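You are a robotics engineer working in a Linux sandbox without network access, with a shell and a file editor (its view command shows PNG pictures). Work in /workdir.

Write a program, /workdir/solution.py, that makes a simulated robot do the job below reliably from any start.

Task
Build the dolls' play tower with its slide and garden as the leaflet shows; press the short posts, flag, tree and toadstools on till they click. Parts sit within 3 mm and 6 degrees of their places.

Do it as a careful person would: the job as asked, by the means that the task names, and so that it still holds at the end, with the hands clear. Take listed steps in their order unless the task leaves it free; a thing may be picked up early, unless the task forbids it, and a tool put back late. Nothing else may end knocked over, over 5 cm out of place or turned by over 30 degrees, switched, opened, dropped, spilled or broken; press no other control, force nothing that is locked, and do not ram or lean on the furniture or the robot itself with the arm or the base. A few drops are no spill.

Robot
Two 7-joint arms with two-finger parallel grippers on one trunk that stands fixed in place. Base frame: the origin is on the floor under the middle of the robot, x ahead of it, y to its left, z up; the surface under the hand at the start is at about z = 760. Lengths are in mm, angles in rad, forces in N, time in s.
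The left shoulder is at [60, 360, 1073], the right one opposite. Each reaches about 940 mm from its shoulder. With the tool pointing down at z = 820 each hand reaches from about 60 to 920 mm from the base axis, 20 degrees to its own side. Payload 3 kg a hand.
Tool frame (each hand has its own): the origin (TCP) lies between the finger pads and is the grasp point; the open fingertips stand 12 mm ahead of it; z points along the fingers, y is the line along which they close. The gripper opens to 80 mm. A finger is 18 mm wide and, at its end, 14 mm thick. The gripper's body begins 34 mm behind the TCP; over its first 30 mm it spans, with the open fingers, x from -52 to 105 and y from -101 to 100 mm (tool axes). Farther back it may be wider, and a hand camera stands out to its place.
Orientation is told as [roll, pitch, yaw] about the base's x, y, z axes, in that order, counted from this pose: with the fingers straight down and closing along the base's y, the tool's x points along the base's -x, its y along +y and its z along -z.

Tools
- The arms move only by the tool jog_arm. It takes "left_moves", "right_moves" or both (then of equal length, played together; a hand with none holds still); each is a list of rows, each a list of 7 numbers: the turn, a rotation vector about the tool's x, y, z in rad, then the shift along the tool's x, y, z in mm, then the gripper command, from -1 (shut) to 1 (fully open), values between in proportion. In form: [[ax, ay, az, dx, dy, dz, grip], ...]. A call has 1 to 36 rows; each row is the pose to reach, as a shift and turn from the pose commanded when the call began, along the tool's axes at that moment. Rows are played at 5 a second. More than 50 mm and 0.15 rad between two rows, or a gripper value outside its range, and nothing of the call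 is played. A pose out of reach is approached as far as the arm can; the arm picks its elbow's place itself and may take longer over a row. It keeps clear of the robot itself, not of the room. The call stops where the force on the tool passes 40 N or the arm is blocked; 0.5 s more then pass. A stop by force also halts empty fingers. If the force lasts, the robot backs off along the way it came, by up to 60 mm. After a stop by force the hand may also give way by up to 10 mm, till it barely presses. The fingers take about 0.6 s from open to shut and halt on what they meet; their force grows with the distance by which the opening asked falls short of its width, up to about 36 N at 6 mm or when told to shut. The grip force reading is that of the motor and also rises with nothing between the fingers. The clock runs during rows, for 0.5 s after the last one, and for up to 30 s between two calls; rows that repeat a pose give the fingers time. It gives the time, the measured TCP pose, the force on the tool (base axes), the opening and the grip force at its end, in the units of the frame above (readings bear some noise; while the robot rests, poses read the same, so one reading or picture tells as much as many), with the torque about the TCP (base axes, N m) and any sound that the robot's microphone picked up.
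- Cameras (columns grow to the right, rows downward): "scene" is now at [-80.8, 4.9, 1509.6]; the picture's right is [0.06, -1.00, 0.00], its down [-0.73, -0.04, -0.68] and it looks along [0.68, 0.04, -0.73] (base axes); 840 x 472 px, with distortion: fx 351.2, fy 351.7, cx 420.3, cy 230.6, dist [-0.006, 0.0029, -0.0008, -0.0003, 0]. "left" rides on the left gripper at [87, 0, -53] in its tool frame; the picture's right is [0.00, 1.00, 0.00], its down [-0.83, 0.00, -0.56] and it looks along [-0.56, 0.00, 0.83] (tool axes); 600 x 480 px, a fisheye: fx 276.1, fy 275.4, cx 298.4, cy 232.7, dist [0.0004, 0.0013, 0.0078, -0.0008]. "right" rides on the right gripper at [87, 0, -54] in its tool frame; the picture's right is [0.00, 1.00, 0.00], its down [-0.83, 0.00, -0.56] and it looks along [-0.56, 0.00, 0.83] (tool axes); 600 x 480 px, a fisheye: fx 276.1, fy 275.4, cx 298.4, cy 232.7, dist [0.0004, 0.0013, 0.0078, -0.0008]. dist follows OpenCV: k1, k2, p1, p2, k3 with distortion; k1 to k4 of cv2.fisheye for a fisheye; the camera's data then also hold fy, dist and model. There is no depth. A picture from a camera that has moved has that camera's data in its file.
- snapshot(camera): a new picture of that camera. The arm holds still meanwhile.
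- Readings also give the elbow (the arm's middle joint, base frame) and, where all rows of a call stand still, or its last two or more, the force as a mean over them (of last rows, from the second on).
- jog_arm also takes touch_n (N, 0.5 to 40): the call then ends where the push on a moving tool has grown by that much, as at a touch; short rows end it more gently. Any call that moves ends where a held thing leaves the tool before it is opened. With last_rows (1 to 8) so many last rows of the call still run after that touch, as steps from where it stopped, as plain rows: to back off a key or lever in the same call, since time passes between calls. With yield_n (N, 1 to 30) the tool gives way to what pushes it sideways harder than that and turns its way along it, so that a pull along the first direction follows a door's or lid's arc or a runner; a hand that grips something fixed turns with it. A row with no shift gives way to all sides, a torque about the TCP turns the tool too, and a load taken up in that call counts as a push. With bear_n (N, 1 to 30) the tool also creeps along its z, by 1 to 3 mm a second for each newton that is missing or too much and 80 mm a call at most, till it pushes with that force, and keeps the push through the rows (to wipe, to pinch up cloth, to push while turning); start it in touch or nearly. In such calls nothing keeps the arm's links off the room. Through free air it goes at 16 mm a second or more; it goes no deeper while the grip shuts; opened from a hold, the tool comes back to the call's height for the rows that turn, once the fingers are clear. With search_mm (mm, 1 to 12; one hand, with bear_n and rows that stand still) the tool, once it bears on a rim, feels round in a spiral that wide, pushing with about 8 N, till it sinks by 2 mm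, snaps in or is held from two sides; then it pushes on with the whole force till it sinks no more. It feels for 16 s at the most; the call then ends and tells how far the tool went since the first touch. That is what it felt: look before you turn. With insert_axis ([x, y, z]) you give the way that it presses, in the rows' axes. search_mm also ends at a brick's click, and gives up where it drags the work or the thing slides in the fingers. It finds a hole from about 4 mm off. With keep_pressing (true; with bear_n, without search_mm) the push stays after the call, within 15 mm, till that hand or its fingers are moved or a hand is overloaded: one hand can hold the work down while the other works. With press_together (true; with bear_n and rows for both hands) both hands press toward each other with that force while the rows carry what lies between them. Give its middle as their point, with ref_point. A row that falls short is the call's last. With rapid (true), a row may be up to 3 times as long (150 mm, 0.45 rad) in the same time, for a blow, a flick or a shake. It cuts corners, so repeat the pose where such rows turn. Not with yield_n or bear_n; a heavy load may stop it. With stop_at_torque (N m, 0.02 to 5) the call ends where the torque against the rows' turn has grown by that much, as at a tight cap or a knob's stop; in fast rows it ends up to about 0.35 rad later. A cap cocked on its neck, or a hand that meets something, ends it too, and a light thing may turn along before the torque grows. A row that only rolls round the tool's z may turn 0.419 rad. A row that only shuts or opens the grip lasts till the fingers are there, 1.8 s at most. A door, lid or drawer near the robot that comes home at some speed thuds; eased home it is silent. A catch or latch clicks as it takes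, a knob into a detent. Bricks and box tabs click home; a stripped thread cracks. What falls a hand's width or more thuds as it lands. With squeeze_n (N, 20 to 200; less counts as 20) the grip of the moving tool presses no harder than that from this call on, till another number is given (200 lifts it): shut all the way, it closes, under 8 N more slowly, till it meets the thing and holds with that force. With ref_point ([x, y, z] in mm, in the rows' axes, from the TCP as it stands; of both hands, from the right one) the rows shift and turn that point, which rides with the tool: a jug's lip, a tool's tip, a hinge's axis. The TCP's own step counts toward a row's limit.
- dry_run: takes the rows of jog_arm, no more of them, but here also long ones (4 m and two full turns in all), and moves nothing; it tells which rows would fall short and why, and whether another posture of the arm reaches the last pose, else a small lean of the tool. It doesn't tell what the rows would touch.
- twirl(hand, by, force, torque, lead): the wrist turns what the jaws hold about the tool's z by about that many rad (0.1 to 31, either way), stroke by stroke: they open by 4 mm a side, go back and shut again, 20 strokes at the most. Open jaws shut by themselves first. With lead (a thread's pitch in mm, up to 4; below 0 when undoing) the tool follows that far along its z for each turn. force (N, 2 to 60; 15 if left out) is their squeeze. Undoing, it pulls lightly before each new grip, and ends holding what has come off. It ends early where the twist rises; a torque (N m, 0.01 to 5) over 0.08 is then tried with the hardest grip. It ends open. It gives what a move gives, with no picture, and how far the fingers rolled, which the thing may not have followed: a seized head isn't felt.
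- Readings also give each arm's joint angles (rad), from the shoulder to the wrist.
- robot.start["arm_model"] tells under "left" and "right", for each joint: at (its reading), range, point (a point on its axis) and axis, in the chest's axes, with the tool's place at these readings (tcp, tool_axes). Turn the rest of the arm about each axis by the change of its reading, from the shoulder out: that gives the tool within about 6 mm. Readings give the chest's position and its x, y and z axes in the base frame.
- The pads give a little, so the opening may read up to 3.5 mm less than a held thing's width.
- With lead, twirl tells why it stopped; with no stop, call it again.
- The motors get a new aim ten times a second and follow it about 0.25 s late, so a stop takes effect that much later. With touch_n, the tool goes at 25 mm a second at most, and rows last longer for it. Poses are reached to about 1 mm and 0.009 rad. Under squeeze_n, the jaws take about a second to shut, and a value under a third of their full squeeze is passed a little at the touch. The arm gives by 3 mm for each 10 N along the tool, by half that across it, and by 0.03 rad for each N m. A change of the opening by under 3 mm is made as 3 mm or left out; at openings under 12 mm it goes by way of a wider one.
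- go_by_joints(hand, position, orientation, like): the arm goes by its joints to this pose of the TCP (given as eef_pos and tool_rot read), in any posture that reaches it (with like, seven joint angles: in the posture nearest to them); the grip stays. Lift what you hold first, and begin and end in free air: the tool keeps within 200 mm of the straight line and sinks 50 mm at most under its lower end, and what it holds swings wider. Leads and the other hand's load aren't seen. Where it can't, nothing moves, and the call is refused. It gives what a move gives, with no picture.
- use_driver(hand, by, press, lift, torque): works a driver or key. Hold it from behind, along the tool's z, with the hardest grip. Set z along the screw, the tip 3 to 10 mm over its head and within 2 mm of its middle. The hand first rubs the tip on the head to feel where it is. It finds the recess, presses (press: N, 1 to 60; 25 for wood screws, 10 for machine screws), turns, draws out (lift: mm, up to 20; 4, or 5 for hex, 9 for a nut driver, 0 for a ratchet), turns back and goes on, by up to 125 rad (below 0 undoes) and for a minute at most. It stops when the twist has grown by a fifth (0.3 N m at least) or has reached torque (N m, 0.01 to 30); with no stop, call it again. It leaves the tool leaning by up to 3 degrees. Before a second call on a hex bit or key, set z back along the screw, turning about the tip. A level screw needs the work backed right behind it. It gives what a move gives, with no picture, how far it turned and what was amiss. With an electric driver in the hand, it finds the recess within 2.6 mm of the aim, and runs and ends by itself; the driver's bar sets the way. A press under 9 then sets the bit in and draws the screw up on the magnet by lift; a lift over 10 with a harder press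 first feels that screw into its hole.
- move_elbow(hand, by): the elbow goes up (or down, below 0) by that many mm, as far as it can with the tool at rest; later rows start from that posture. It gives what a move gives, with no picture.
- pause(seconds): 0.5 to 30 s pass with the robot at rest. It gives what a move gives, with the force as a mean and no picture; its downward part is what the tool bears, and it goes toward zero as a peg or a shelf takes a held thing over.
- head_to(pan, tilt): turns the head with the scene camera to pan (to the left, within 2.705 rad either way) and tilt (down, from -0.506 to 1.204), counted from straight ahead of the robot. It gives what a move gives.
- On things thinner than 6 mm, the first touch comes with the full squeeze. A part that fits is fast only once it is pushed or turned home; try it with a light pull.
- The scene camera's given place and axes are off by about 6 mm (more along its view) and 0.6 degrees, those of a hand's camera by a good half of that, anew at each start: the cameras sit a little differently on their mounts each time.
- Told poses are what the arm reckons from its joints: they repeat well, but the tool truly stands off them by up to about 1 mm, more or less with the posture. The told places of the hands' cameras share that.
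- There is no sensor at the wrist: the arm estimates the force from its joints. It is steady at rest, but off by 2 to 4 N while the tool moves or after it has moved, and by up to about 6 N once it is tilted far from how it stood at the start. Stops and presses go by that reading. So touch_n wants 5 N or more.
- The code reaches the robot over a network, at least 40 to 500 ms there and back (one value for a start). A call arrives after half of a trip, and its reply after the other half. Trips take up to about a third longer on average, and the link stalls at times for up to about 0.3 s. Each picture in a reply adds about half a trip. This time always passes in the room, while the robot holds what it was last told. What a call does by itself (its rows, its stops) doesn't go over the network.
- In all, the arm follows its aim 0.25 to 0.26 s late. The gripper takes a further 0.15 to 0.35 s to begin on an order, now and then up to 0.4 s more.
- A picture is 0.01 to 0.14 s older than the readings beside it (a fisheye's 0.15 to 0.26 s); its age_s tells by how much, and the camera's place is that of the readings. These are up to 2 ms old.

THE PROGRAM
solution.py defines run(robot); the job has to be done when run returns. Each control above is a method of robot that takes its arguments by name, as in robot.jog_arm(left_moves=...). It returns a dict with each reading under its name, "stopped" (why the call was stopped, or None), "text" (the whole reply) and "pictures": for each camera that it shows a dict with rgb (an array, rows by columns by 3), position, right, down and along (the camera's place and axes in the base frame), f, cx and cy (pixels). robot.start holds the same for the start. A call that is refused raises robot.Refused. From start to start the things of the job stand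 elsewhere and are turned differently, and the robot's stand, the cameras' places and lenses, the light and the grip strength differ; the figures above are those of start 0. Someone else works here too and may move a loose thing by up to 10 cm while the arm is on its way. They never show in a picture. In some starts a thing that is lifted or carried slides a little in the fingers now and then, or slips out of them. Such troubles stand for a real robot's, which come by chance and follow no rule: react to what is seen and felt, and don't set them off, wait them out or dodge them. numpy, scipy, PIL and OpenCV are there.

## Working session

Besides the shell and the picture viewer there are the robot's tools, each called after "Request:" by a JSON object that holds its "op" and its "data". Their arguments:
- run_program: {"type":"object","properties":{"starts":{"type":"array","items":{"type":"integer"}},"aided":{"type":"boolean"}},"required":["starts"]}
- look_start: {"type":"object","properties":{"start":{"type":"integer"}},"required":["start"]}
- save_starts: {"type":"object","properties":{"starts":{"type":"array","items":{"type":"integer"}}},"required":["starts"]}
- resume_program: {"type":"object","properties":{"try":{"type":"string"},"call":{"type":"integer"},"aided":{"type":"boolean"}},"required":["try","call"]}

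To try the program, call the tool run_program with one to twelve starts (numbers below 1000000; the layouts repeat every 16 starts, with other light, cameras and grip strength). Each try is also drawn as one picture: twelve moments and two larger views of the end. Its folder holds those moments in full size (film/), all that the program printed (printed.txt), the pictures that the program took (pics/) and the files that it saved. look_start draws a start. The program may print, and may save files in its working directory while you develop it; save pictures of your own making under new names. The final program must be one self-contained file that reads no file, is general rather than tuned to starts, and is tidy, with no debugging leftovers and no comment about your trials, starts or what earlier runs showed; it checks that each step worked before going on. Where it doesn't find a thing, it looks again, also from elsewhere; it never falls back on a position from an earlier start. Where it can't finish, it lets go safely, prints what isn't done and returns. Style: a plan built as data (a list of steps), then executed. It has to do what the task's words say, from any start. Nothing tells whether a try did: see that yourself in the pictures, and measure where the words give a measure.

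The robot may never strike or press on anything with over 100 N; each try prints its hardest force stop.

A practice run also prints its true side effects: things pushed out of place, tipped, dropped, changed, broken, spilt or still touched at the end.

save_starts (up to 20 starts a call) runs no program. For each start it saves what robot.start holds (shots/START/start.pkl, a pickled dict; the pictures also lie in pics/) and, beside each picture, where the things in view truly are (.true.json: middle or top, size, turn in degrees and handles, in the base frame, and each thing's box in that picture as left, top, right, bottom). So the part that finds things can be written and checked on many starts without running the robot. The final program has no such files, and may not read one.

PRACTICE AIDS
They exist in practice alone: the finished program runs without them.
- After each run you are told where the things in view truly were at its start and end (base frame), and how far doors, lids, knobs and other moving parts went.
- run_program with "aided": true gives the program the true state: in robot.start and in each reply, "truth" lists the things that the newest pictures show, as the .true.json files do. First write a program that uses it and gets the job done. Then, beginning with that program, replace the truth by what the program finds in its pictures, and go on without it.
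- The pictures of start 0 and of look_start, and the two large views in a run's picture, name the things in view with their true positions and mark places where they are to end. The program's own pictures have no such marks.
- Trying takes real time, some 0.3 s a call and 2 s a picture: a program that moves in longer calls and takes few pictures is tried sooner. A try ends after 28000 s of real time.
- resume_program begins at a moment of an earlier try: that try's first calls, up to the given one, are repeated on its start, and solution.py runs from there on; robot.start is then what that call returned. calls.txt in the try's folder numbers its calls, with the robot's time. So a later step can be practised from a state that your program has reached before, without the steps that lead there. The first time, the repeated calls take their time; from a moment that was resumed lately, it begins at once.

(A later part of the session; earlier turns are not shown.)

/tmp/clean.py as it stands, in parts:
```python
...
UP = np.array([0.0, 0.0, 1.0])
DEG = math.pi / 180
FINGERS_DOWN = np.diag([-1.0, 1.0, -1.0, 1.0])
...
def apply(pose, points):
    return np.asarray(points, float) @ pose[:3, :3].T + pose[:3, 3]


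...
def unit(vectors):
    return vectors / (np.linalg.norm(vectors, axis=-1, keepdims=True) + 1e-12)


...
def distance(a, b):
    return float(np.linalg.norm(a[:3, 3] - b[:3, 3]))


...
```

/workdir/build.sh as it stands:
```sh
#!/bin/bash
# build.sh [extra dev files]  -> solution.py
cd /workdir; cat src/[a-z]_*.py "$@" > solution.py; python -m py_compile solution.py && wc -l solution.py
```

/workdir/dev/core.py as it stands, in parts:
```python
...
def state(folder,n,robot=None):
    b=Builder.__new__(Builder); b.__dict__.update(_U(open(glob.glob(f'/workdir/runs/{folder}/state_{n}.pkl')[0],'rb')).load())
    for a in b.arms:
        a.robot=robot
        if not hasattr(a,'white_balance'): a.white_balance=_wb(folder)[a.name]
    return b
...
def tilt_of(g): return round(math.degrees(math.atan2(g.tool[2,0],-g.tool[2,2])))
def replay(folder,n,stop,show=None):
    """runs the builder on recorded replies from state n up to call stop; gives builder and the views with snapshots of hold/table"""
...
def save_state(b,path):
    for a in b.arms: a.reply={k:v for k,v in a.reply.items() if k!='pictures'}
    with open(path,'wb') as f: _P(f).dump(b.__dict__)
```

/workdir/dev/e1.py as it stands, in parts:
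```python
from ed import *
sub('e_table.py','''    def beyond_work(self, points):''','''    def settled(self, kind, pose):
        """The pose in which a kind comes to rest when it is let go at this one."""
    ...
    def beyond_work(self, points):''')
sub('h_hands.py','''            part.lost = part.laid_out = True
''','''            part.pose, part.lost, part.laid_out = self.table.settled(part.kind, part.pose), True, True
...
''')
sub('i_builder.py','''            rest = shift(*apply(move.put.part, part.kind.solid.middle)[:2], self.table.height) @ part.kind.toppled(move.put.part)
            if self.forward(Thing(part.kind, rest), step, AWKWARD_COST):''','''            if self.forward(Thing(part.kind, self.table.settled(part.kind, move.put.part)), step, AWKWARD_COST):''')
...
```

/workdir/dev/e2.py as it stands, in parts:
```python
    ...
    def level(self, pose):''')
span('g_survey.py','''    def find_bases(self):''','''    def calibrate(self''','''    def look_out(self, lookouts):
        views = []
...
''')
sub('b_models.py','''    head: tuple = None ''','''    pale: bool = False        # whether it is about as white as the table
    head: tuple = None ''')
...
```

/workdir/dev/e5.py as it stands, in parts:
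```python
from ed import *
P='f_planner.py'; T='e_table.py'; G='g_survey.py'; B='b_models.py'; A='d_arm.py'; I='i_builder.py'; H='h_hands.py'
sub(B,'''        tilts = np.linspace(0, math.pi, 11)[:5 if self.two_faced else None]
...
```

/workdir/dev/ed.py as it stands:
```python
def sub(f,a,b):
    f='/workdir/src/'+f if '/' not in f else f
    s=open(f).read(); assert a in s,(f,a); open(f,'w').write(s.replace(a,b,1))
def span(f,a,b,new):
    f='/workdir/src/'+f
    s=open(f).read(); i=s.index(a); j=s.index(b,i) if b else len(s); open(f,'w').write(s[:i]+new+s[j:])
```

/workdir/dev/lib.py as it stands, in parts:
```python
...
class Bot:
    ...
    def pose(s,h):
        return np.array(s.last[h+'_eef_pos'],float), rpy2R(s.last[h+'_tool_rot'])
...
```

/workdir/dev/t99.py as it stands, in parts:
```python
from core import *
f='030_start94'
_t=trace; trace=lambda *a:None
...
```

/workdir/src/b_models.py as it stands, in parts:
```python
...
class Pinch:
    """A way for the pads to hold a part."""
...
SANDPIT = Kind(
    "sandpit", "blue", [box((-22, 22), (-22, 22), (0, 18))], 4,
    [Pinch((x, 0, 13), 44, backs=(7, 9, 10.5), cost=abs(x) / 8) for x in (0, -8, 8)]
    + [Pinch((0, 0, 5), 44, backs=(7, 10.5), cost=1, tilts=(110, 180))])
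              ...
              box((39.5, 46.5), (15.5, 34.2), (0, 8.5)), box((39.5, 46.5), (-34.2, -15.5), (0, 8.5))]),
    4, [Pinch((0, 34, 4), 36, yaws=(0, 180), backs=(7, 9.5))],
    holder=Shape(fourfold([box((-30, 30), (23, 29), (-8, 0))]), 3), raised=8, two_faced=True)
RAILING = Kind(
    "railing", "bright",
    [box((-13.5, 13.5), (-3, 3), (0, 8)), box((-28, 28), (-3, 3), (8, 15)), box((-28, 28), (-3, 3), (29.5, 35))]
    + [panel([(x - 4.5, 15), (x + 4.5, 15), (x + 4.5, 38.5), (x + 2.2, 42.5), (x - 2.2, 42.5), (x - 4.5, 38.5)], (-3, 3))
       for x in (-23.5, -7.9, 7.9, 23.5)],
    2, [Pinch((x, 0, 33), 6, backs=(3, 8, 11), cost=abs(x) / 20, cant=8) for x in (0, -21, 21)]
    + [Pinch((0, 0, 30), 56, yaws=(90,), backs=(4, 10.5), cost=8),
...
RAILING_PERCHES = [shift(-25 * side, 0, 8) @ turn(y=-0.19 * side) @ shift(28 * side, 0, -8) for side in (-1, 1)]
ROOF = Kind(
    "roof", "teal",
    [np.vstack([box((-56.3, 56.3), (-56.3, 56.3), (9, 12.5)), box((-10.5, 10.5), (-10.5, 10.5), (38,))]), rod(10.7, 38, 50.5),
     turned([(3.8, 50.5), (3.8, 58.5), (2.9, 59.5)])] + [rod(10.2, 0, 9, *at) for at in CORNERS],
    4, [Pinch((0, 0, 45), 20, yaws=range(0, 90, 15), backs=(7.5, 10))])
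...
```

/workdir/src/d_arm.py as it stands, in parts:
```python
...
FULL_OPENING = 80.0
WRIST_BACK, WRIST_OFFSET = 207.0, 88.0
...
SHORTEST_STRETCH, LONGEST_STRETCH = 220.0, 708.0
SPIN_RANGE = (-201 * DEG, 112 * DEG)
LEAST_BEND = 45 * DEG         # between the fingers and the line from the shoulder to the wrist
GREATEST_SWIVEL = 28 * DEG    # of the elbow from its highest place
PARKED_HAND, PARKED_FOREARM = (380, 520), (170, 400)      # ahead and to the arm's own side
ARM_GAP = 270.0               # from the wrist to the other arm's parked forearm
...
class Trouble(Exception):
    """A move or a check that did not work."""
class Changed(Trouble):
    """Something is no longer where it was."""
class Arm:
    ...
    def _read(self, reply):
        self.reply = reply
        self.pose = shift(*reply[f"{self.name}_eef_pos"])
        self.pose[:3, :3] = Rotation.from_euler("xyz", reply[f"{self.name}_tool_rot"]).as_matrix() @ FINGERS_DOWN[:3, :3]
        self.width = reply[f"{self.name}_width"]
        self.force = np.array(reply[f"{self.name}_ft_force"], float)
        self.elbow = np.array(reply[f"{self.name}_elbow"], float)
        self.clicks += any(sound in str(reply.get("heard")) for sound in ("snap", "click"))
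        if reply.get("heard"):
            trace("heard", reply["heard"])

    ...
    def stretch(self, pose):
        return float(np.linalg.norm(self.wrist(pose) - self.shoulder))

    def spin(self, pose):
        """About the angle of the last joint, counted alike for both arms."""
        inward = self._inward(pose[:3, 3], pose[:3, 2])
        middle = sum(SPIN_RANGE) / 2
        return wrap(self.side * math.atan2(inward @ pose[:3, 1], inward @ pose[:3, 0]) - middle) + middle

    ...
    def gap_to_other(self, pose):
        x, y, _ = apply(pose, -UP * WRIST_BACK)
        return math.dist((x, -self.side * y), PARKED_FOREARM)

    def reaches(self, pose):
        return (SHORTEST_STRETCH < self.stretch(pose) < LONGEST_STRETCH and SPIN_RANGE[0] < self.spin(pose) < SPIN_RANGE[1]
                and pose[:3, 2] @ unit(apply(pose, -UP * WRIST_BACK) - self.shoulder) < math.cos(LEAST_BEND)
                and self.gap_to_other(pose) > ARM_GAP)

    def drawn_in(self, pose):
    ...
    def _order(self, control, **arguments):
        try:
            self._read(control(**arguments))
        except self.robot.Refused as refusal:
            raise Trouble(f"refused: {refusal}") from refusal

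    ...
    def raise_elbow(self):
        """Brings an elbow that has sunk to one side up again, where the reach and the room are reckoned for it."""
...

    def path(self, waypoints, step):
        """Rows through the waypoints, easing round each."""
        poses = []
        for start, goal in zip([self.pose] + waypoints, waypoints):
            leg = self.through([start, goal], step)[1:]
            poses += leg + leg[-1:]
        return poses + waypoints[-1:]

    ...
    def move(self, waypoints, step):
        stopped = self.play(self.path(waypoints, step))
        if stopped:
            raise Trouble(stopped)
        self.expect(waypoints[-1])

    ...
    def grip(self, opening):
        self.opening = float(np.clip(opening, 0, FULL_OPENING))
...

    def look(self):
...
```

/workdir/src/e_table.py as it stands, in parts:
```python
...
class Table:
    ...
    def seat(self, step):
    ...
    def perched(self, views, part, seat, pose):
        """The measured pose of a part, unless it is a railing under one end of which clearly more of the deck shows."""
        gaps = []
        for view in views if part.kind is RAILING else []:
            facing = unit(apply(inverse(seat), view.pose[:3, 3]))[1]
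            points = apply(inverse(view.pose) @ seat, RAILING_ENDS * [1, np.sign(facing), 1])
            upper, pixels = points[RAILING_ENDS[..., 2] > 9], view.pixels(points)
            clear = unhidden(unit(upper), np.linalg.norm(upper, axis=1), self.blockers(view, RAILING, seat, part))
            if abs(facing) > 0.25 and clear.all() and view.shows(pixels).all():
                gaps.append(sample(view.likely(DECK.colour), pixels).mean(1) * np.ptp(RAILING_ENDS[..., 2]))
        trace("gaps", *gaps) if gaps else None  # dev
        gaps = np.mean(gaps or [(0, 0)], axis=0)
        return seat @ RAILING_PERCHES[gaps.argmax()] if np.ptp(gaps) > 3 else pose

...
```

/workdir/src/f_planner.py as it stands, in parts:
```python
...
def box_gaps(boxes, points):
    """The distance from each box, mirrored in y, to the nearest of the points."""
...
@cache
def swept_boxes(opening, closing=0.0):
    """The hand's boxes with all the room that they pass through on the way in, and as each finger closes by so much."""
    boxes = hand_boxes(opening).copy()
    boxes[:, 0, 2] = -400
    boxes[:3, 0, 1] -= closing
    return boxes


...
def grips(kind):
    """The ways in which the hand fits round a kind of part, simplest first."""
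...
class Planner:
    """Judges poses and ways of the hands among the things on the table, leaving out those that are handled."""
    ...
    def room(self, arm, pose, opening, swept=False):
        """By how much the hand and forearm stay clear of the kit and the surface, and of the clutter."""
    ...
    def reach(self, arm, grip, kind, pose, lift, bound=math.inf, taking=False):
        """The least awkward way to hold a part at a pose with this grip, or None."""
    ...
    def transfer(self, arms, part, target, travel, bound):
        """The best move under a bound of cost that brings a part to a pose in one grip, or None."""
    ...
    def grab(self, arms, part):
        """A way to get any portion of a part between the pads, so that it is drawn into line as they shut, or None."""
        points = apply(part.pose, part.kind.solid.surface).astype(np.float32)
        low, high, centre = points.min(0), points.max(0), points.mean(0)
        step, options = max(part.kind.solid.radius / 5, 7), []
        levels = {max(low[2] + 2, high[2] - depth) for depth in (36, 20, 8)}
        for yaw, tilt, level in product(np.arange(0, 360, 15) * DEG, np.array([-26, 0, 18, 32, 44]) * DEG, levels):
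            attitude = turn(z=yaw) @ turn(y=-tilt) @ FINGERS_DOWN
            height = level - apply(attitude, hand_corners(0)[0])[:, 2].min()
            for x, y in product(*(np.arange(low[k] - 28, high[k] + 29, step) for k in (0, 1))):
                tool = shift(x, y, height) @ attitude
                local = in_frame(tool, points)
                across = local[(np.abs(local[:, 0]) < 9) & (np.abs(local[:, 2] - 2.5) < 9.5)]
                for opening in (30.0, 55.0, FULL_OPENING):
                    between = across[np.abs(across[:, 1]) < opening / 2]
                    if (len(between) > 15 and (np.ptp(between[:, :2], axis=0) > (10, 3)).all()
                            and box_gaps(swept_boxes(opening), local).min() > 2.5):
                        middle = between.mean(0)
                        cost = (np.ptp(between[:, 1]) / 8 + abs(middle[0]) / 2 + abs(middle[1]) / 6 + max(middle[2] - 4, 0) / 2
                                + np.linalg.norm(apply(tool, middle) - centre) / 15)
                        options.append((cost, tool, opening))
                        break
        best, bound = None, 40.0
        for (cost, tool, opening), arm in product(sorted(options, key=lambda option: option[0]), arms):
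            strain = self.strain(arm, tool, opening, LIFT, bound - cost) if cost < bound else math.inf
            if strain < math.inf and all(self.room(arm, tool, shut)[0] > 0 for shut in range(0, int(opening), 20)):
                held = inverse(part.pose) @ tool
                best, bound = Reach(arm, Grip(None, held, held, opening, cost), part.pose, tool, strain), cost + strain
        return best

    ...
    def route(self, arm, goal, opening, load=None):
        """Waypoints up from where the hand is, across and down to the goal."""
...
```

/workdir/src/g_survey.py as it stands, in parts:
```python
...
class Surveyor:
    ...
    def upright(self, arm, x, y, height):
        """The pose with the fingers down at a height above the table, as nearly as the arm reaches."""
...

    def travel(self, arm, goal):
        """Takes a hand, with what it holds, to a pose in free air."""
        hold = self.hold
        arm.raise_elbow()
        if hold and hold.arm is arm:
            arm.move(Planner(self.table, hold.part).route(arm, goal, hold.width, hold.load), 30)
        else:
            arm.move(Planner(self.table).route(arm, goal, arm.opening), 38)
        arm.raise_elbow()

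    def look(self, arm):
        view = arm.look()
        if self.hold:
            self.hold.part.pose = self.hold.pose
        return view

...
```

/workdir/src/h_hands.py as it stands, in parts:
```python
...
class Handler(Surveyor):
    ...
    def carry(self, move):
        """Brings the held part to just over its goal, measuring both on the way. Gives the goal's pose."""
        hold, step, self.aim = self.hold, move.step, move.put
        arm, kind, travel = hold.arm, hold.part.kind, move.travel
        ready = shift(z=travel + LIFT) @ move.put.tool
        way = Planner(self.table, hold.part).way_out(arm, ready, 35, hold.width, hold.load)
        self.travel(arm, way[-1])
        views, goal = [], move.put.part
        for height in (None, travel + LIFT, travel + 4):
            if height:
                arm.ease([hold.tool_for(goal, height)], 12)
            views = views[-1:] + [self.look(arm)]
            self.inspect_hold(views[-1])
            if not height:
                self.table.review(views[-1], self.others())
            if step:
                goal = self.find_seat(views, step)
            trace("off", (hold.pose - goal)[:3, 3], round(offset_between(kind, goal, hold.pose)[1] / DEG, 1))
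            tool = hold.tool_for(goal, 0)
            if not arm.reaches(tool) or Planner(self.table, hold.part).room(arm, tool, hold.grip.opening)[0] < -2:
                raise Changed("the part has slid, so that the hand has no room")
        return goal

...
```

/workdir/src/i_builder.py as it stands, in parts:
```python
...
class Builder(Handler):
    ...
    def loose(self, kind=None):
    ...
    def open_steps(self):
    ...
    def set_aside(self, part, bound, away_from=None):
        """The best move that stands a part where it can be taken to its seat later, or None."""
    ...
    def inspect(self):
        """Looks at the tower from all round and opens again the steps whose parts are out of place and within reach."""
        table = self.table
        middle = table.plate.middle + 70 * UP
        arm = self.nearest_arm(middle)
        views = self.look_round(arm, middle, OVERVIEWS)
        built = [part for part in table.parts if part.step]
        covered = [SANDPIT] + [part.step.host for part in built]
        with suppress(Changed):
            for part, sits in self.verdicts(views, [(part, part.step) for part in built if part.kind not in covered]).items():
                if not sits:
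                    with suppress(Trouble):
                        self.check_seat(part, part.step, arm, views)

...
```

```bash
cd /workdir/dev; cat > t100.py <<'E'
from core import *
import re
trace=lambda *a:None
RAILING.pinches[:]=[Pinch((x,0,33),6,backs=(3,8,11),cant=8) for x in (0,-6,6,-12,12,-21,21)]+RAILING.pinches[3:]
ALL=list(RAILING.pinches); 
for f,n in [('030_start84',299),('027_start52',341),('027_start60',301),('027_start68',295),('027_start78',282),('027_start78',346),('026_start54',316)]:
    b=state(f,n); T=b.table; st=b.open_steps()[0]; print(f,n,st.name)
    for part in b.loose(RAILING):
        P=Planner(T,part); out=[]
        for pi in ALL:
            RAILING.pinches[:]=[pi]; grips.cache_clear()
            m=P.transfer(b.arms,part,T.seat(st),st.travel,60)
            take=min([r.cost+g.cost for g in grips(RAILING) for a in b.arms for r in [P.reach(a,g,RAILING,part.pose,14,taking=True)] if r],default=99)
            put=min([r.cost+g.cost for g in grips(RAILING) for a in b.arms for r in [P.reach(a,g,RAILING,T.seat(st),22)] if r],default=99)
            out.append(f"{pi.point[0]}/{pi.width}: "+(f"{m.cost:.1f}@{tilt_of(m.take.grip)}" if m else '-')+f" (t{take:.0f} p{put:.0f})")
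        RAILING.pinches[:]=ALL[:1]+ALL[7:]; grips.cache_clear()
        m=b.set_aside(part,40)
        print('  ',part.pose[:3,3].round(),*out,'aside',m and round(m.cost,1),sep=' | ')
        RAILING.pinches[:]=ALL
E
timeout 560 python t100.py
```

```text
030_start84 299 railing 2
   | [690. 125. 766.] | 0/6: 6.1@-8 (t4 p2) | -6/6: 6.1@8 (t4 p2) | 6/6: 6.1@-8 (t4 p2) | -12/6: 6.0@0 (t4 p2) | 12/6: 6.2@-8 (t4 p2) | -21/6: 4.5@-16 (t2 p2) | 21/6: 5.7@16 (t2 p2) | 0/56: - (t99 p9) | 0/56: - (t99 p99) | aside | 14.4
027_start52 341 railing 2
   | [687. 124. 765.] | 0/6: 6.1@-8 (t4 p2) | -6/6: 6.0@-8 (t4 p2) | 6/6: 6.2@-8 (t4 p2) | -12/6: 5.9@-8 (t4 p2) | 12/6: 6.1@8 (t4 p2) | -21/6: 4.5@-16 (t3 p2) | 21/6: 5.8@16 (t2 p2) | 0/56: - (t99 p9) | 0/56: - (t99 p99) | aside | 14.3
027_start60 301 railing 2
   | [872. 115. 765.] | 0/6: 3.7@-24 (t4 p0) | -6/6: 3.3@-24 (t3 p0) | 6/6: 3.4@32 (t3 p0) | -12/6: 2.8@-24 (t3 p0) | 12/6: 3.0@32 (t3 p0) | -21/6: 2.1@-24 (t2 p0) | 21/6: 2.3@24 (t2 p0) | 0/56: - (t99 p9) | 0/56: - (t99 p99) | aside | 13.0
027_start68 295 railing 2
   | [688. 126. 765.] | 0/6: 6.1@-8 (t4 p2) | -6/6: 5.9@-8 (t4 p2) | 6/6: 6.0@8 (t4 p2) | -12/6: 5.7@0 (t4 p2) | 12/6: 5.9@8 (t4 p2) | -21/6: 4.1@-16 (t2 p2) | 21/6: 5.2@16 (t2 p2) | 0/56: - (t99 p9) | 0/56: - (t99 p99) | aside | 14.3
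027_start78 282 railing 1
   | [739. 223. 766.] | 0/6: 2.7@0 (t3 p0) | -6/6: 2.5@-16 (t2 p0) | 6/6: 2.2@16 (t2 p0) | -12/6: 2.1@-8 (t2 p0) | 12/6: 1.9@8 (t2 p0) | -21/6: 1.5@-8 (t1 p0) | 21/6: 1.3@8 (t1 p0) | 0/56: - (t99 p9) | 0/56: - (t99 p12) | aside | None
   | [877. 222. 766.] | 0/6: 3.1@24 (t3 p0) | -6/6: 3.3@24 (t3 p0) | 6/6: 2.9@24 (t3 p0) | -12/6: 3.3@-16 (t3 p0) | 12/6: 2.8@16 (t3 p0) | -21/6: 3.0@-16 (t3 p0) | 21/6: 2.5@16 (t2 p0) | 0/56: - (t99 p9) | 0/56: - (t99 p12) | aside | None
027_start78 346 railing 2
   | [770. 224. 781.] | 0/6: 9.7@56 (t6 p2) | -6/6: 8.0@-40 (t4 p2) | 6/6: 8.7@56 (t6 p2) | -12/6: 5.1@-32 (t3 p2) | 12/6: 7.4@48 (t5 p2) | -21/6: 4.3@-24 (t2 p2) | 21/6: 6.5@48 (t4 p2) | 0/56: - (t99 p9) | 0/56: - (t99 p99) | aside | 25.6
026_start54 316 railing 2
   | [687. 218. 765.] | 0/6: 5.9@24 (t4 p2) | -6/6: 4.6@-24 (t3 p2) | 6/6: 4.5@24 (t2 p2) | -12/6: 3.9@-16 (t2 p2) | 12/6: 3.8@16 (t2 p2) | -21/6: 3.7@-8 (t2 p2) | 21/6: 3.6@8 (t2 p2) | 0/56: - (t99 p9) | 0/56: - (t99 p99) | aside | 13.4
```

```bash
cd /workdir/dev; mkdir -p st; cat > t101.py <<'E'
from core import *
import sys
f='030_start94'
trace=lambda *a:None
for n in (219,264):
    b,seen=replay(f,190,n)
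    b.aim=None
    save_state(b,f'/workdir/dev/st/state_{n}.pkl')
    print(n,[(p.kind.name,p.lost) for p in b.table.parts if p.lost], b.hold)
E
timeout 560 python t101.py; sed -n '217,222p;262,267p' ../runs/030_start94/calls.txt | cut -c1-200; cat ed.py
```

```text
== deck deck left 0 0 (0, 34, 4) 0.5
elbow left 28 [ 318.  428. 1261.] [ 314.  392. 1276.] 0.1 [-0.46  0.75  0.69  1.65 -0.56  0.95 -2.71] [-0.26  0.66  0.44  1.66 -0.35  0.89 -2.83]
part [-0.14 -0.07 -0.06  0.    0.    0.  ] 0.8 1.0 797
deck: stopped in row 22 (left hand): the held thing left the tool; the commanded pose is now the measured one
TROUBLE stopped in row 22 (left hand): the held thing left the tool; the commanded pose is now the measured one
unsure tall post 0.15 0.29 144 5
tray [-0.01 -0.1  -0.98  0.   -0.    0.  ] 0.68 1015
locate deck [688. 158. 791.] | 1256 [686. 162. 784.] 172 0.86 0.97 | 1253 [686. 162. 784.] 172 0.86 0.97 | 1252 [686. 161. 776.] 8 0.86 0.96
tray [ 1.13 -0.35 -1.22  0.    0.   -0.  ] 0.68 1117
locate tall post [645. 230. 809.] | 245 [651. 221. 764.] 12 0.69 0.74 | 234 [651. 221. 764.] 12 0.67 0.74 | 198 [639. 233. 845.] 168 0.59 0.80
== deck None left 32 None None 1.0
219 [] None
== deck deck left 0 0 (0, 34, 4) 0.5
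elbow left 28 [ 318.  428. 1261.] [ 314.  392. 1276.] 0.1 [-0.46  0.75  0.69  1.65 -0.56  0.95 -2.71] [-0.26  0.66  0.44  1.66 -0.35  0.89 -2.83]
part [-0.14 -0.07 -0.06  0.    0.    0.  ] 0.8 1.0 797
deck: stopped in row 22 (left hand): the held thing left the tool; the commanded pose is now the measured one
TROUBLE stopped in row 22 (left hand): the held thing left the tool; the commanded pose is now the measured one
unsure tall post 0.15 0.29 144 5
tray [-0.01 -0.1  -0.98  0.   -0.    0.  ] 0.68 1015
locate deck [688. 158. 791.] | 1256 [686. 162. 784.] 172 0.86 0.97 | 1253 [686. 162. 784.] 172 0.86 0.97 | 1252 [686. 161. 776.] 8 0.86 0.96
tray [ 1.13 -0.35 -1.22  0.    0.   -0.  ] 0.68 1117
locate tall post [645. 230. 809.] | 245 [651. 221. 764.] 12 0.69 0.74 | 234 [651. 221. 764.] 12 0.67 0.74 | 198 [639. 233. 845.] 168 0.59 0.80
== deck None left 32 None None 1.0
part [ 1.62  0.    0.46  0.    0.   -0.01] 0.78 0.93 231
deck: the fingers shut on nothing
TROUBLE the fingers shut on nothing
== deck None right 32 None None 0.6
part [ 3.98  5.25  0.19 -0.    0.   -0.09] 0.53 0.69 163
deck: the fingers shut on nothing
TROUBLE the fingers shut on nothing
== deck None right 0 None None 0.9
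short 746.4272957574732 2.8241930304864415 t_joint angles: [-0.157, -0.654, -0.269, 2.588, -0.173, 1.19, 0.161]
right_elbow: [-71.1, -361.1, 1372.0]
right joints allow a turn about the tool's z of: [3.142, -4.712]
chest position: [0.2, 0.1, 1073.1]
chest axes: [[1.0, 0.0, 0.0], [0.0, 1.0, 0.0], [0.0, 0.0, 1.0]]
head pan, tilt: [0.068, 0.777]
deck: the arm fell short
TROUBLE the arm fell short
replay diverged at 241 move_elbow snapshot
264 [] None
217 495.8 s snapshot
218 499.8 s jog_arm
219 499.9 s snapshot
220 531.5 s jog_arm
221 531.7 s snapshot
222 535.9 s jog_arm
262 691.6 s jog_arm
263 694.5 s jog_arm
264 694.6 s snapshot
265 697.8 s move_elbow
266 701.1 s jog_arm
267 702.8 s move_elbow
def sub(f,a,b):
    f='/workdir/src/'+f if '/' not in f else f
    s=open(f).read(); assert a in s,(f,a); open(f,'w').write(s.replace(a,b,1))
def span(f,a,b,new):
    f='/workdir/src/'+f
    s=open(f).read(); i=s.index(a); j=s.index(b,i) if b else len(s); open(f,'w').write(s[:i]+new+s[j:])
```

```bash
cd /workdir/dev; cp st/state_219.pkl st/state_229.pkl; rm st/state_264.pkl; python - <<'E'
from ed import *
# deck: corner pinch
sub('b_models.py','''    4, [Pinch((0, 34, 4), 36, yaws=(0, 180), backs=(7, 9.5))],''','''    4, [Pinch((0, 34, 4), 36, yaws=(0, 180), backs=(7, 9.5)), Pinch((29.9, 29.9, 4), 57.4, yaws=(-45, 135), backs=(7, 9.5), cost=9)],''')
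# railing end grips only as a last resort
sub('b_models.py','cost=abs(x) / 20, cant=8) for x in (0, -21, 21)]','cost=abs(x) / 2, cant=8) for x in (0, -21, 21)]')
sub('e_table.py','''        return seat @ RAILING_PERCHES[gaps.argmax()] if np.ptp(gaps) > 3 else pose''','''        return seat @ RAILING_PERCHES[gaps.argmax()] if np.ptp(gaps) > 3 or gaps.max() > 6.5 else pose''')
sub('e_table.py','''under one end of which clearly more of the deck shows''','''under one end of which too much of the deck shows''')
# reach leeway
sub('d_arm.py','''    def reaches(self, pose):
        return (SHORTEST_STRETCH < self.stretch(pose) < LONGEST_STRETCH and SPIN_RANGE[0] < self.spin(pose) < SPIN_RANGE[1]
                and pose[:3, 2] @ unit(apply(pose, -UP * WRIST_BACK) - self.shoulder) < math.cos(LEAST_BEND)
                and self.gap_to_other(pose) > ARM_GAP)
''','''    def reaches(self, pose, leeway=0.0):
        """Whether the pose is within the arm's limits, widened by so many mm or degrees."""
        return (SHORTEST_STRETCH - leeway < self.stretch(pose) < LONGEST_STRETCH + leeway
                and SPIN_RANGE[0] - leeway * DEG < self.spin(pose) < SPIN_RANGE[1] + leeway * DEG
                and pose[:3, 2] @ unit(apply(pose, -UP * WRIST_BACK) - self.shoulder) < math.cos(LEAST_BEND - leeway * DEG)
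                and self.gap_to_other(pose) > ARM_GAP - leeway)
''')
sub('h_hands.py','''            if not arm.reaches(tool) or Planner(self.table, hold.part).room(arm, tool, hold.grip.opening)[0] < -2:
                raise Changed("the part has slid, so that the hand has no room")''','''            if not arm.reaches(tool, 5) or Planner(self.table, hold.part).room(arm, tool, hold.grip.opening)[0] < -2:
                raise Trouble("the hand has no room with the part as it sits in the fingers")''')
# unwinding
sub('d_arm.py','''PARKED_HAND, PARKED_FOREARM''','''WOUND = 2.3                   # a first joint beyond this has swung round behind the upper arm and is near its limit
NEUTRAL_HAND, NEUTRAL_JOINTS = (580, 400), [0.0, 0.0, 0.0, 2.0, 0.0, 1.1, 0.0]
PARKED_HAND, PARKED_FOREARM''')
sub('d_arm.py','''        self.clicks += any(''','''        self.wound = abs(reply[f"{self.name}_joint angles"][0]) > WOUND
        self.clicks += any(''')
sub('d_arm.py','''    def path(self, waypoints, step):''','''    def unwind(self, pose):
        """Goes to a pose in free air by the joints, into the posture that the reach is reckoned for."""
        orientation = Rotation.from_matrix((pose @ FINGERS_DOWN)[:3, :3]).as_euler("xyz")
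        q0, p0 = self.reply[f"{self.name}_joint angles"], self.pose  # dev
        self._order(self.robot.go_by_joints, hand=self.name, position=pose[:3, 3].tolist(), orientation=orientation.tolist(),
                    like=NEUTRAL_JOINTS)
        trace("unwound", self.name, np.array(q0), np.array(self.reply[f"{self.name}_joint angles"]), round(distance(p0, pose), 1), round(distance(self.pose, pose), 1), self.reply["stopped"])

    def path(self, waypoints, step):''')
span('g_survey.py','''    def travel(self, arm, goal):''','''    def look(self, arm):''','''    def cross(self, arm, goal):
        hold = self.hold
        arm.raise_elbow()
        if hold and hold.arm is arm:
            arm.move(Planner(self.table, hold.part).route(arm, goal, hold.width, hold.load), 30)
        else:
            arm.move(Planner(self.table).route(arm, goal, arm.opening), 38)
        arm.raise_elbow()

    def travel(self, arm, goal):
        """Takes a hand, with what it holds, to a pose in free air, and first unwinds the arm high up if it needs that."""
        if arm.wound:
            neutral = self.upright(arm, NEUTRAL_HAND[0], arm.side * NEUTRAL_HAND[1], 380)
            with suppress(Trouble):
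                self.cross(arm, neutral)
            if arm.wound and arm.pose[2, 3] > neutral[2, 3] - 80:
                with suppress(Trouble):
                    arm.unwind(neutral)
        self.cross(arm, goal)

''')
# railings under the roof
sub('i_builder.py','''        covered = [SANDPIT] + [part.step.host for part in built]
''','''        covered = [SANDPIT] + [part.step.host for part in built] + [RAILING for part in built if part.kind is ROOF]
''')
# grab: no wedges
sub('f_planner.py','''                across = local[(np.abs(local[:, 0]) < 9) & (np.abs(local[:, 2] - 2.5) < 9.5)]
                for opening in (30.0, 55.0, FULL_OPENING):
                    between = across[np.abs(across[:, 1]) < opening / 2]
                    if (len(between) > 15 and (np.ptp(between[:, :2], axis=0) > (10, 3)).all()
                            and box_gaps(swept_boxes(opening), local).min() > 2.5):
                        middle = between.mean(0)
                        cost = (np.ptp(between[:, 1]) / 8 + abs(middle[0]) / 2 + abs(middle[1]) / 6 + max(middle[2] - 4, 0) / 2
                                + np.linalg.norm(apply(tool, middle) - centre) / 15)
''','''                across = local[(np.abs(local[:, 0]) < 9) & (np.abs(local[:, 2] - 2.5) < 9.5)]
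                for opening in (30.0, 55.0, FULL_OPENING):
                    between = across[np.abs(across[:, 1]) < opening / 2]
                    if (len(between) > 15 and (np.ptp(between[:, :2], axis=0) > (10, 3)).all()
                            and box_gaps(swept_boxes(opening), local).min() > 2.5):
                        middle = between.mean(0)
                        cost = (np.ptp(between[:, 1]) / 8 + abs(middle[0]) / 2 + abs(middle[1]) / 6 + max(middle[2] - 4, 0) / 2
                                + np.linalg.norm(apply(tool, middle) - centre) / 15 + 3 * taper(between))
''')
sub('f_planner.py','''@cache
def swept_boxes''','''def taper(points):
    """By how much more than 2 mm the points between the pads are wider with either edge of the pads than without it."""
    return max(np.ptp(points[:, 1]) - min(np.ptp(points[side * points[:, 0] < 5, 1]) for side in (1, -1)) - 2, 0)


@cache
def swept_boxes''')
E
cd ..; echo '{"state":"/workdir/dev/st/state_229.pkl","until":"slide"}' > dev/cfg.json; ./build.sh dev/rec.py; sed -n '226,231p' runs/030_start94/calls.txt; cat dev/clean.py
```

```text
2657 solution.py
226 542.8 s jog_arm
227 545.7 s jog_arm
228 545.8 s snapshot
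229 573.1 s jog_arm
230 579.4 s jog_arm
231 579.6 s snapshot
"""writes the tidy single file: the sources without their trace calls"""
import ast,glob,re,sys
out=''
for f in sorted(glob.glob('/workdir/src/[a-z]_*.py')):
    s=open(f).read()
    lines=s.split('\n'); drop=set()
    def is_trace(n): return isinstance(n,ast.Expr) and isinstance(n.value,ast.Call) and getattr(n.value.func,'id','')=='trace'
    for n in ast.walk(ast.parse(s)):
        if is_trace(n) or isinstance(n,ast.If) and not n.orelse and all(map(is_trace,n.body)):
            drop|=set(range(n.lineno-1,n.end_lineno))
    out+='\n'.join(l for k,l in enumerate(lines) if k not in drop and not l.endswith('# dev'))
out=out.rstrip('\n')+'\n'
assert 'trace' not in out
compile(out,'x','exec')
open(sys.argv[1] if len(sys.argv)>1 else '/workdir/solution.py','w').write(out); print(out.count('\n'),'lines')
```

Request:
{"op": "resume_program", "data": {"try": "030_start94", "call": 229}}

```text
start 94: the program ran to its end; ended at 863 s after 129 calls; force stops 0; side effects: none; picture: runs/031_start94/film.png
truly, at the start (base frame, mm): tower lawn plate middle [672.0, 34.0, 770.0], turned -88.0 degrees; toy sandpit middle [805.0, -252.0, 773.0], turned -90.0 degrees; tall post middle [650.0, 354.0, 808.0], turned -90.0 degrees; tall post middle [650.0, 310.0, 808.0], turned -90.0 degrees; tall post middle [650.0, 266.0, 808.0], turned -90.0 degrees; tall post middle [650.0, 222.0, 808.0], turned -90.0 degrees; tower deck middle [738.0, 318.0, 776.0], turned -90.0 degrees; slide chute middle [895.0, -208.0, 804.0], turned -90.0 degrees; toy ladder middle [805.0, -162.0, 804.0], turned 90.0 degrees; toy railing middle [738.0, 224.0, 787.0], turned 0.0 degrees; toy railing middle [876.0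, 224.0, 787.0], turned 0.0 degrees; tower roof middle [876.0, 316.0, 794.0], turned -90.0 degrees; short post middle [605.0, 354.0, 804.0], turned -90.0 degrees; short post middle [605.0, 310.0, 804.0], turned -90.0 degrees; short post middle [605.0, 266.0, 804.0], turned -90.0 degrees; short post middle [605.0, 222.0, 804.0], turned -90.0 degrees
truly, at the end (base frame, mm): tower lawn plate middle [673.0, 33.0, 770.0], turned -88.0 degrees; toy sandpit middle [694.0, 71.0, 777.0], turned -88.0 degrees; tall post middle [650.0, 354.0, 808.0], turned -90.0 degrees; tall post middle [650.0, 310.0, 808.0], turned -90.0 degrees; tall post middle [650.0, 266.0, 808.0], turned -90.0 degrees; tall post middle [473.0, 196.0, 805.0], turned -176.0 degrees; tower deck middle [694.0, 71.0, 829.0], turned -88.0 degrees; slide chute middle [895.0, -208.0, 804.0], turned -90.0 degrees; toy ladder middle [692.0, 134.0, 808.0], turned 92.0 degrees; toy railing middle [738.0, 224.0, 787.0], turned -3.0 degrees; toy railing middle [876.0, 224.0, 787.0], turned 0.0 degrees; tower roof middle [876.0, 316.0, 794.0], turned -90.0 degrees; short post middle [733.0, 112.0, 809.0], turned -89.0 degrees; short post middle [735.0, 33.0, 809.0], turned -59.0 degrees; short post middle [655.0, 30.0, 809.0], turned -149.0 degrees; short post middle [653.0, 110.0, 809.0], turned -149.0 degrees
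deck: the hand met something
deck: the hand met something
deck: the deck does not show clearly
calls 129 real s 431 cpu s 19
```

```bash
cd /workdir; cut -c1-240 runs/031_start94/trace.txt; cat dev/cfg.json
```

```text
[229] state deck
[229] == deck deck left 16 8 (29.9, 29.9, 4) 9.3
[231] elbow left 37 [ 322.  450. 1247.] [ 315.  403. 1273.] 0.6 [ 2.58 -0.83 -2.27  1.73 -0.49  0.79 -0.9 ] [ 2.79 -0.69 -2.53  1.75 -0.17  0.73 -1.08]
[234] part [ 0.77 -0.82 -0.25  0.    0.   -0.03] 0.47 0.75 294
[235] touched 11.6 [3.4 1.7 0.1]
[236] touched 11.6 [ 0.8  1.9 -0.5]
[236] TROUBLE the hand met something
[239] == deck deck left 16 8 (29.9, 29.9, 4) 12.4
[240] elbow left 45 [ 343.  458. 1202.] [ 337.  405. 1241.] 1.2 [ 2.59 -0.99 -2.23  1.67 -0.66  0.79 -0.84] [ 2.81 -0.82 -2.52  1.71 -0.27  0.68 -1.06]
[243] elbow left 37 [ 324.  447. 1245.] [ 316.  400. 1271.] 0.4 [ 2.59 -0.84 -2.27  1.71 -0.47  0.81 -0.94] [ 2.81 -0.7  -2.54  1.73 -0.15  0.75 -1.13]
[246] part [ 0.77 -0.83 -0.14  0.    0.    0.02] 0.46 0.76 286
[247] touched 11.5 [2.2 0.1 0.1]
[248] touched 11.6 [2.3 0.5 0.7]
[249] touched 9.7 [2.  0.7 1.2]
[250] touched 10.0 [1.8 1.6 0.6]
[250] TROUBLE the hand met something
[253] unsure deck 0.34 0.68 518 6
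[253] == deck deck left 16 8 (29.9, 29.9, 4) 13.7
[254] elbow left 47 [ 343.  464. 1197.] [ 336.  396. 1244.] 1.3 [ 2.57 -1.02 -2.21  1.68 -0.71  0.78 -0.79] [ 2.85 -0.8  -2.57  1.72 -0.21  0.65 -1.07]
[257] unsure deck 0.41 0.71 555 6
[259] unsure deck 0.31 0.66 646 5
[259] part [ 1.37 -0.77 -0.15  0.    0.    0.02] 0.34 0.68 268
[259] TROUBLE the deck does not show clearly
[261] elsewhere railing [  19.13 -123.13   -3.99] 0.31 0.47 0.65
[264] elbow left 34 [ 315.  400. 1273.] [ 313.  392. 1278.] 0.1 [ 2.74 -0.73 -2.26  1.78 -0.68  0.96  1.77] [ 2.77 -0.7  -2.31  1.78 -0.64  0.94  1.74]
[266] elbow left 32 [ 313.  392. 1278.] [ 306.  376. 1287.] 1.2 [ 2.77 -0.7  -2.31  1.78 -0.64  0.94  1.74] [ 2.85 -0.65 -2.41  1.79 -0.54  0.91  1.69]
[269] elbow left 38 [ 317.  422. 1265.] [ 304.  381. 1289.] 0.5 [ 2.65 -0.78 -2.19  1.75 -0.7   1.1   0.41] [ 2.83 -0.64 -2.43  1.77 -0.48  1.01  0.29]
[273] elbow left 41 [ 320.  442. 1253.] [ 309.  399. 1281.] 0.6 [ 2.58 -0.83 -2.15  1.74 -0.8   1.04 -1.07] [ 2.77 -0.68 -2.41  1.76 -0.55  0.93 -1.2 ]
[277] elbow left 37 [ 312.  425. 1270.] [ 298.  379. 1295.] 0.2 [ 2.63 -0.75 -2.21  1.83 -0.87  0.81 -2.44] [ 2.85 -0.61 -2.48  1.85 -0.6   0.69 -2.58]
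[278] tray [-0.76  0.02 -0.44  0.   -0.   -0.  ] 0.7 1056
[278] upright deck [694.75 169.36 771.63] 0.85
[281] elbow left 47 [ 265.  156. 1225.] [ 289.  255. 1281.] 0.1 [ 1.03  0.94 -1.03  1.6   0.88  1.13  0.89] [ 0.54  0.64 -0.35  1.65  0.27  0.91  1.2 ]
[288] tray [ 0.23  1.33 -1.87 -0.   -0.01 -0.01] 0.63 1116
[288] still there railing
[288] == tall post None left 12 0 (0, 0, 62) 3.9
[293] part [-0.23  0.22 -0.05  0.    0.   -0.01] 0.74 0.84 264
[298] hold [0.9 0.1 0.7] [ 0.  -0.2  0. ] 0.92 1.00 223 
[298] off [ 0.71  0.28 48.06] 0.3
[300] hold [0.9 0.1 0.7] [-0.  -0.2 -0. ] 0.92 1.00 217 
[300] off [ 0.27  0.1  14.18] 0.3
[302] hold [0.9 0.1 0.7] [ 0.1 -0.2 -0. ] 0.84 1.00 205 
[302] off [-0.1   0.56  4.35] 0.6
[303] sunk [-0.37  0.69 -1.16] [2.3 0.3 0.3]
[306] released 0.94 1.00 242 0.22 0.42 76
[306] == deck deck left 16 16 (0, 34, 4) 3.2
[308] unsure railing 0.48 0.59 276 6
[310] part [-0.69  0.08  0.15 -0.   -0.   -0.  ] 0.86 0.98 1092
[315] hold [ 0.6 -0.1  0.4] [-0.2  0.4  0.2] 0.86 0.95 468 
[315] plate [ 3.27 -1.74  0.11] [-0.04  0.03 -0.74] 0.91 587
[315] host [ 0.29  0.23 -0.01] [ 0.   -0.02  0.17] 0.86 157
[315] off [-3.39  3.23 71.92] 1.2
[317] hold [ 0.6 -0.1  0.3] [-0.2  0.5  0.2] 0.83 0.96 450 
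[317] plate [ 0.09 -0.02  0.22] [-0.08  0.07 -0.09] 0.77 1106
[317] host [0.03 0.16 0.03] [-0.   -0.11  0.08] 0.69 308
[317] off [ 0.54 -0.52 36.7 ] 0.6
[319] hold [ 0.6 -0.2  0.4] [-0.2  0.3  0.2] 0.83 0.96 447 
[319] plate [-0.04  0.04  0.46] [-0.09  0.07 -0.03] 0.85 1121
[319] host [0.05 0.09 0.07] [ 0.03 -0.15  0.04] 0.8 377
[319] off [-0.48 -0.48 27.  ] 0.1
[322] lined [ 0.64 -0.65 27.03] 0.1
[323] sunk [ 0.47 -0.41 20.53] [ 0.7 -1.3  1. ]
[326] sunk [-0.23 -0.31 -0.57] [1.6 0.3 0.3]
[330] released 0.89 0.99 569 0.20 0.58 71
[332] plate [-0.25 -0.44 -0.15] [-0.12 -0.04 -0.13] 0.89 1673
[332] placed deck [ 0.52  0.07 -0.54] [-0.58 -0.55 -0.07] 0.84 0.99 975 plate [672.98  34.02 760.  ]
[332] state ladder
[332] == ladder ladder left 0 0 (-2, 0, 58) 0.5
[336] part [ 1.65 -1.35 -0.46  0.    0.    0.01] 0.78 1.0 1089
[341] hold [-0.8  0.1  0.7] [-0.2  0.1 -0.9] 0.77 0.98 839 
[341] plate [ 0.05 -1.57 -0.19] [-0.01 -0.02 -0.09] 0.86 597
[341] host [-0.89  0.27 -0.1 ] [-0.02  0.01  0.28] 0.91 151
[341] off [ 0.11  1.89 87.56] 1.3
[343] hold [-1.   0.3  0.9] [-0.4  0.5 -1.4] 0.69 0.94 752 
[343] plate [ 0.26  1.38 -0.08] [-0.11  0.02  0.17] 0.78 1009
[343] host [ 0.48  0.22 -0.02] [-0.01  0.04  0.15] 0.59 154
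[343] off [-0.12  1.29 21.69] 0.7
[345] hold [-1.3  0.4  1.1] [-0.1  0.7 -0.7] 0.71 0.93 758 
[345] plate [ 0.29 -0.08 -0.15] [-0.05  0.04  0.03] 0.89 899
[345] host [0.94 0.14 0.26] [-0.01 -0.06  0.27] 0.47 65
[345] off [ 0.63  0.95 11.45] 0.8
[348] lined [-0.4  -0.11 11.27] 0.2
[349] sunk [-0.15  0.61  6.37] [1.  0.6 0.2]
[352] sunk [-0.69  0.93  0.37] [1.4 0.8 0. ]
[356] released 0.86 0.98 821 0.23 0.48 217
[358] plate [-0.77 -1.23  0.06] [-0.02 -0.03 -0.14] 0.85 1432
[358] placed ladder [ 0.2   0.05 -0.69] [1.47 0.75 0.38] 0.77 0.98 1043 plate [672.8   32.48 760.  ]
{"state":"/workdir/dev/st/state_229.pkl","until":"slide"}
```

View /workdir/runs/031_start94/film.png

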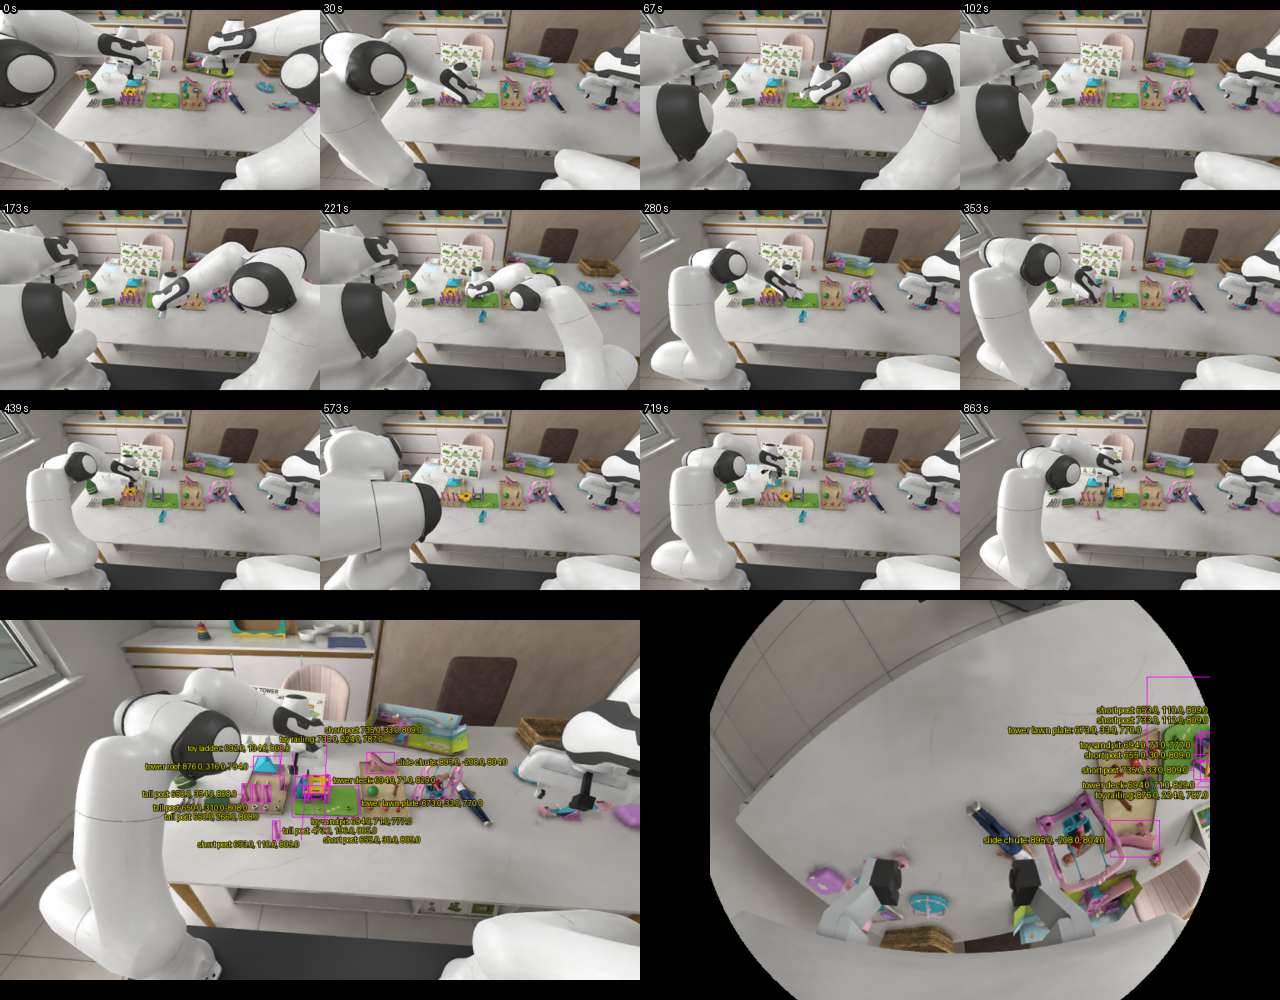

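```bash
cd /workdir/dev; python - <<'E'
from ed import *
sub('g_survey.py','''            with suppress(Trouble):
                self.cross(arm, neutral)
            if arm.wound and arm.pose[2, 3] > neutral[2, 3] - 80:
                with suppress(Trouble):
                    arm.unwind(neutral)
''','''            with suppress(Trouble):
                self.cross(arm, neutral)
            with suppress(Trouble):
                if arm.pose[2, 3] > neutral[2, 3] - 80:
                    arm.unwind(neutral)
''')
E
cd ..; echo '{"state":"/workdir/dev/st/state_229.pkl","until":"ladder"}' > dev/cfg.json; ./build.sh dev/rec.py
```

```text
2657 solution.py
```

Request:
{"op": "resume_program", "data": {"try": "030_start94", "call": 229}}

```text
start 94: the program ran to its end; ended at 711 s after 60 calls; force stops 0; side effects: none; picture: runs/032_start94/film.png
truly, at the start (base frame, mm): tower lawn plate middle [672.0, 34.0, 770.0], turned -88.0 degrees; toy sandpit middle [805.0, -252.0, 773.0], turned -90.0 degrees; tall post middle [650.0, 354.0, 808.0], turned -90.0 degrees; tall post middle [650.0, 310.0, 808.0], turned -90.0 degrees; tall post middle [650.0, 266.0, 808.0], turned -90.0 degrees; tall post middle [650.0, 222.0, 808.0], turned -90.0 degrees; tower deck middle [738.0, 318.0, 776.0], turned -90.0 degrees; slide chute middle [895.0, -208.0, 804.0], turned -90.0 degrees; toy ladder middle [805.0, -162.0, 804.0], turned 90.0 degrees; toy railing middle [738.0, 224.0, 787.0], turned 0.0 degrees; toy railing middle [876.0, 224.0, 787.0], turned 0.0 degrees; tower roof middle [876.0, 316.0, 794.0], turned -90.0 degrees; short post middle [605.0, 354.0, 804.0], turned -90.0 degrees; short post middle [605.0, 310.0, 804.0], turned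 -90.0 degrees; short post middle [605.0, 266.0, 804.0], turned -90.0 degrees; short post middle [605.0, 222.0, 804.0], turned -90.0 degrees
truly, at the end (base frame, mm): tower lawn plate middle [671.0, 35.0, 770.0], turned -88.0 degrees; toy sandpit middle [691.0, 74.0, 777.0], turned -88.0 degrees; tall post middle [650.0, 354.0, 808.0], turned -90.0 degrees; tall post middle [650.0, 310.0, 808.0], turned -90.0 degrees; tall post middle [650.0, 266.0, 808.0], turned -90.0 degrees; tall post middle [473.0, 195.0, 805.0], turned -176.0 degrees; tower deck middle [692.0, 74.0, 829.0], turned 2.0 degrees; slide chute middle [895.0, -208.0, 804.0], turned -90.0 degrees; toy ladder middle [475.0, 24.0, 800.0], turned 90.0 degrees; toy railing middle [739.0, 224.0, 787.0], turned -2.0 degrees; toy railing middle [876.0, 224.0, 787.0], turned 0.0 degrees; tower roof middle [876.0, 316.0, 794.0], turned -90.0 degrees; short post middle [730.0, 116.0, 809.0], turned -89.0 degrees; short post middle [733.0, 36.0, 809.0], turned -58.0 degrees; short post middle [653.0, 33.0, 809.0], turned -148.0 degrees; short post middle [650.0, 113.0, 809.0], turned -148.0 degrees
deck: the deck does not show clearly
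calls 60 real s 199 cpu s 18
```

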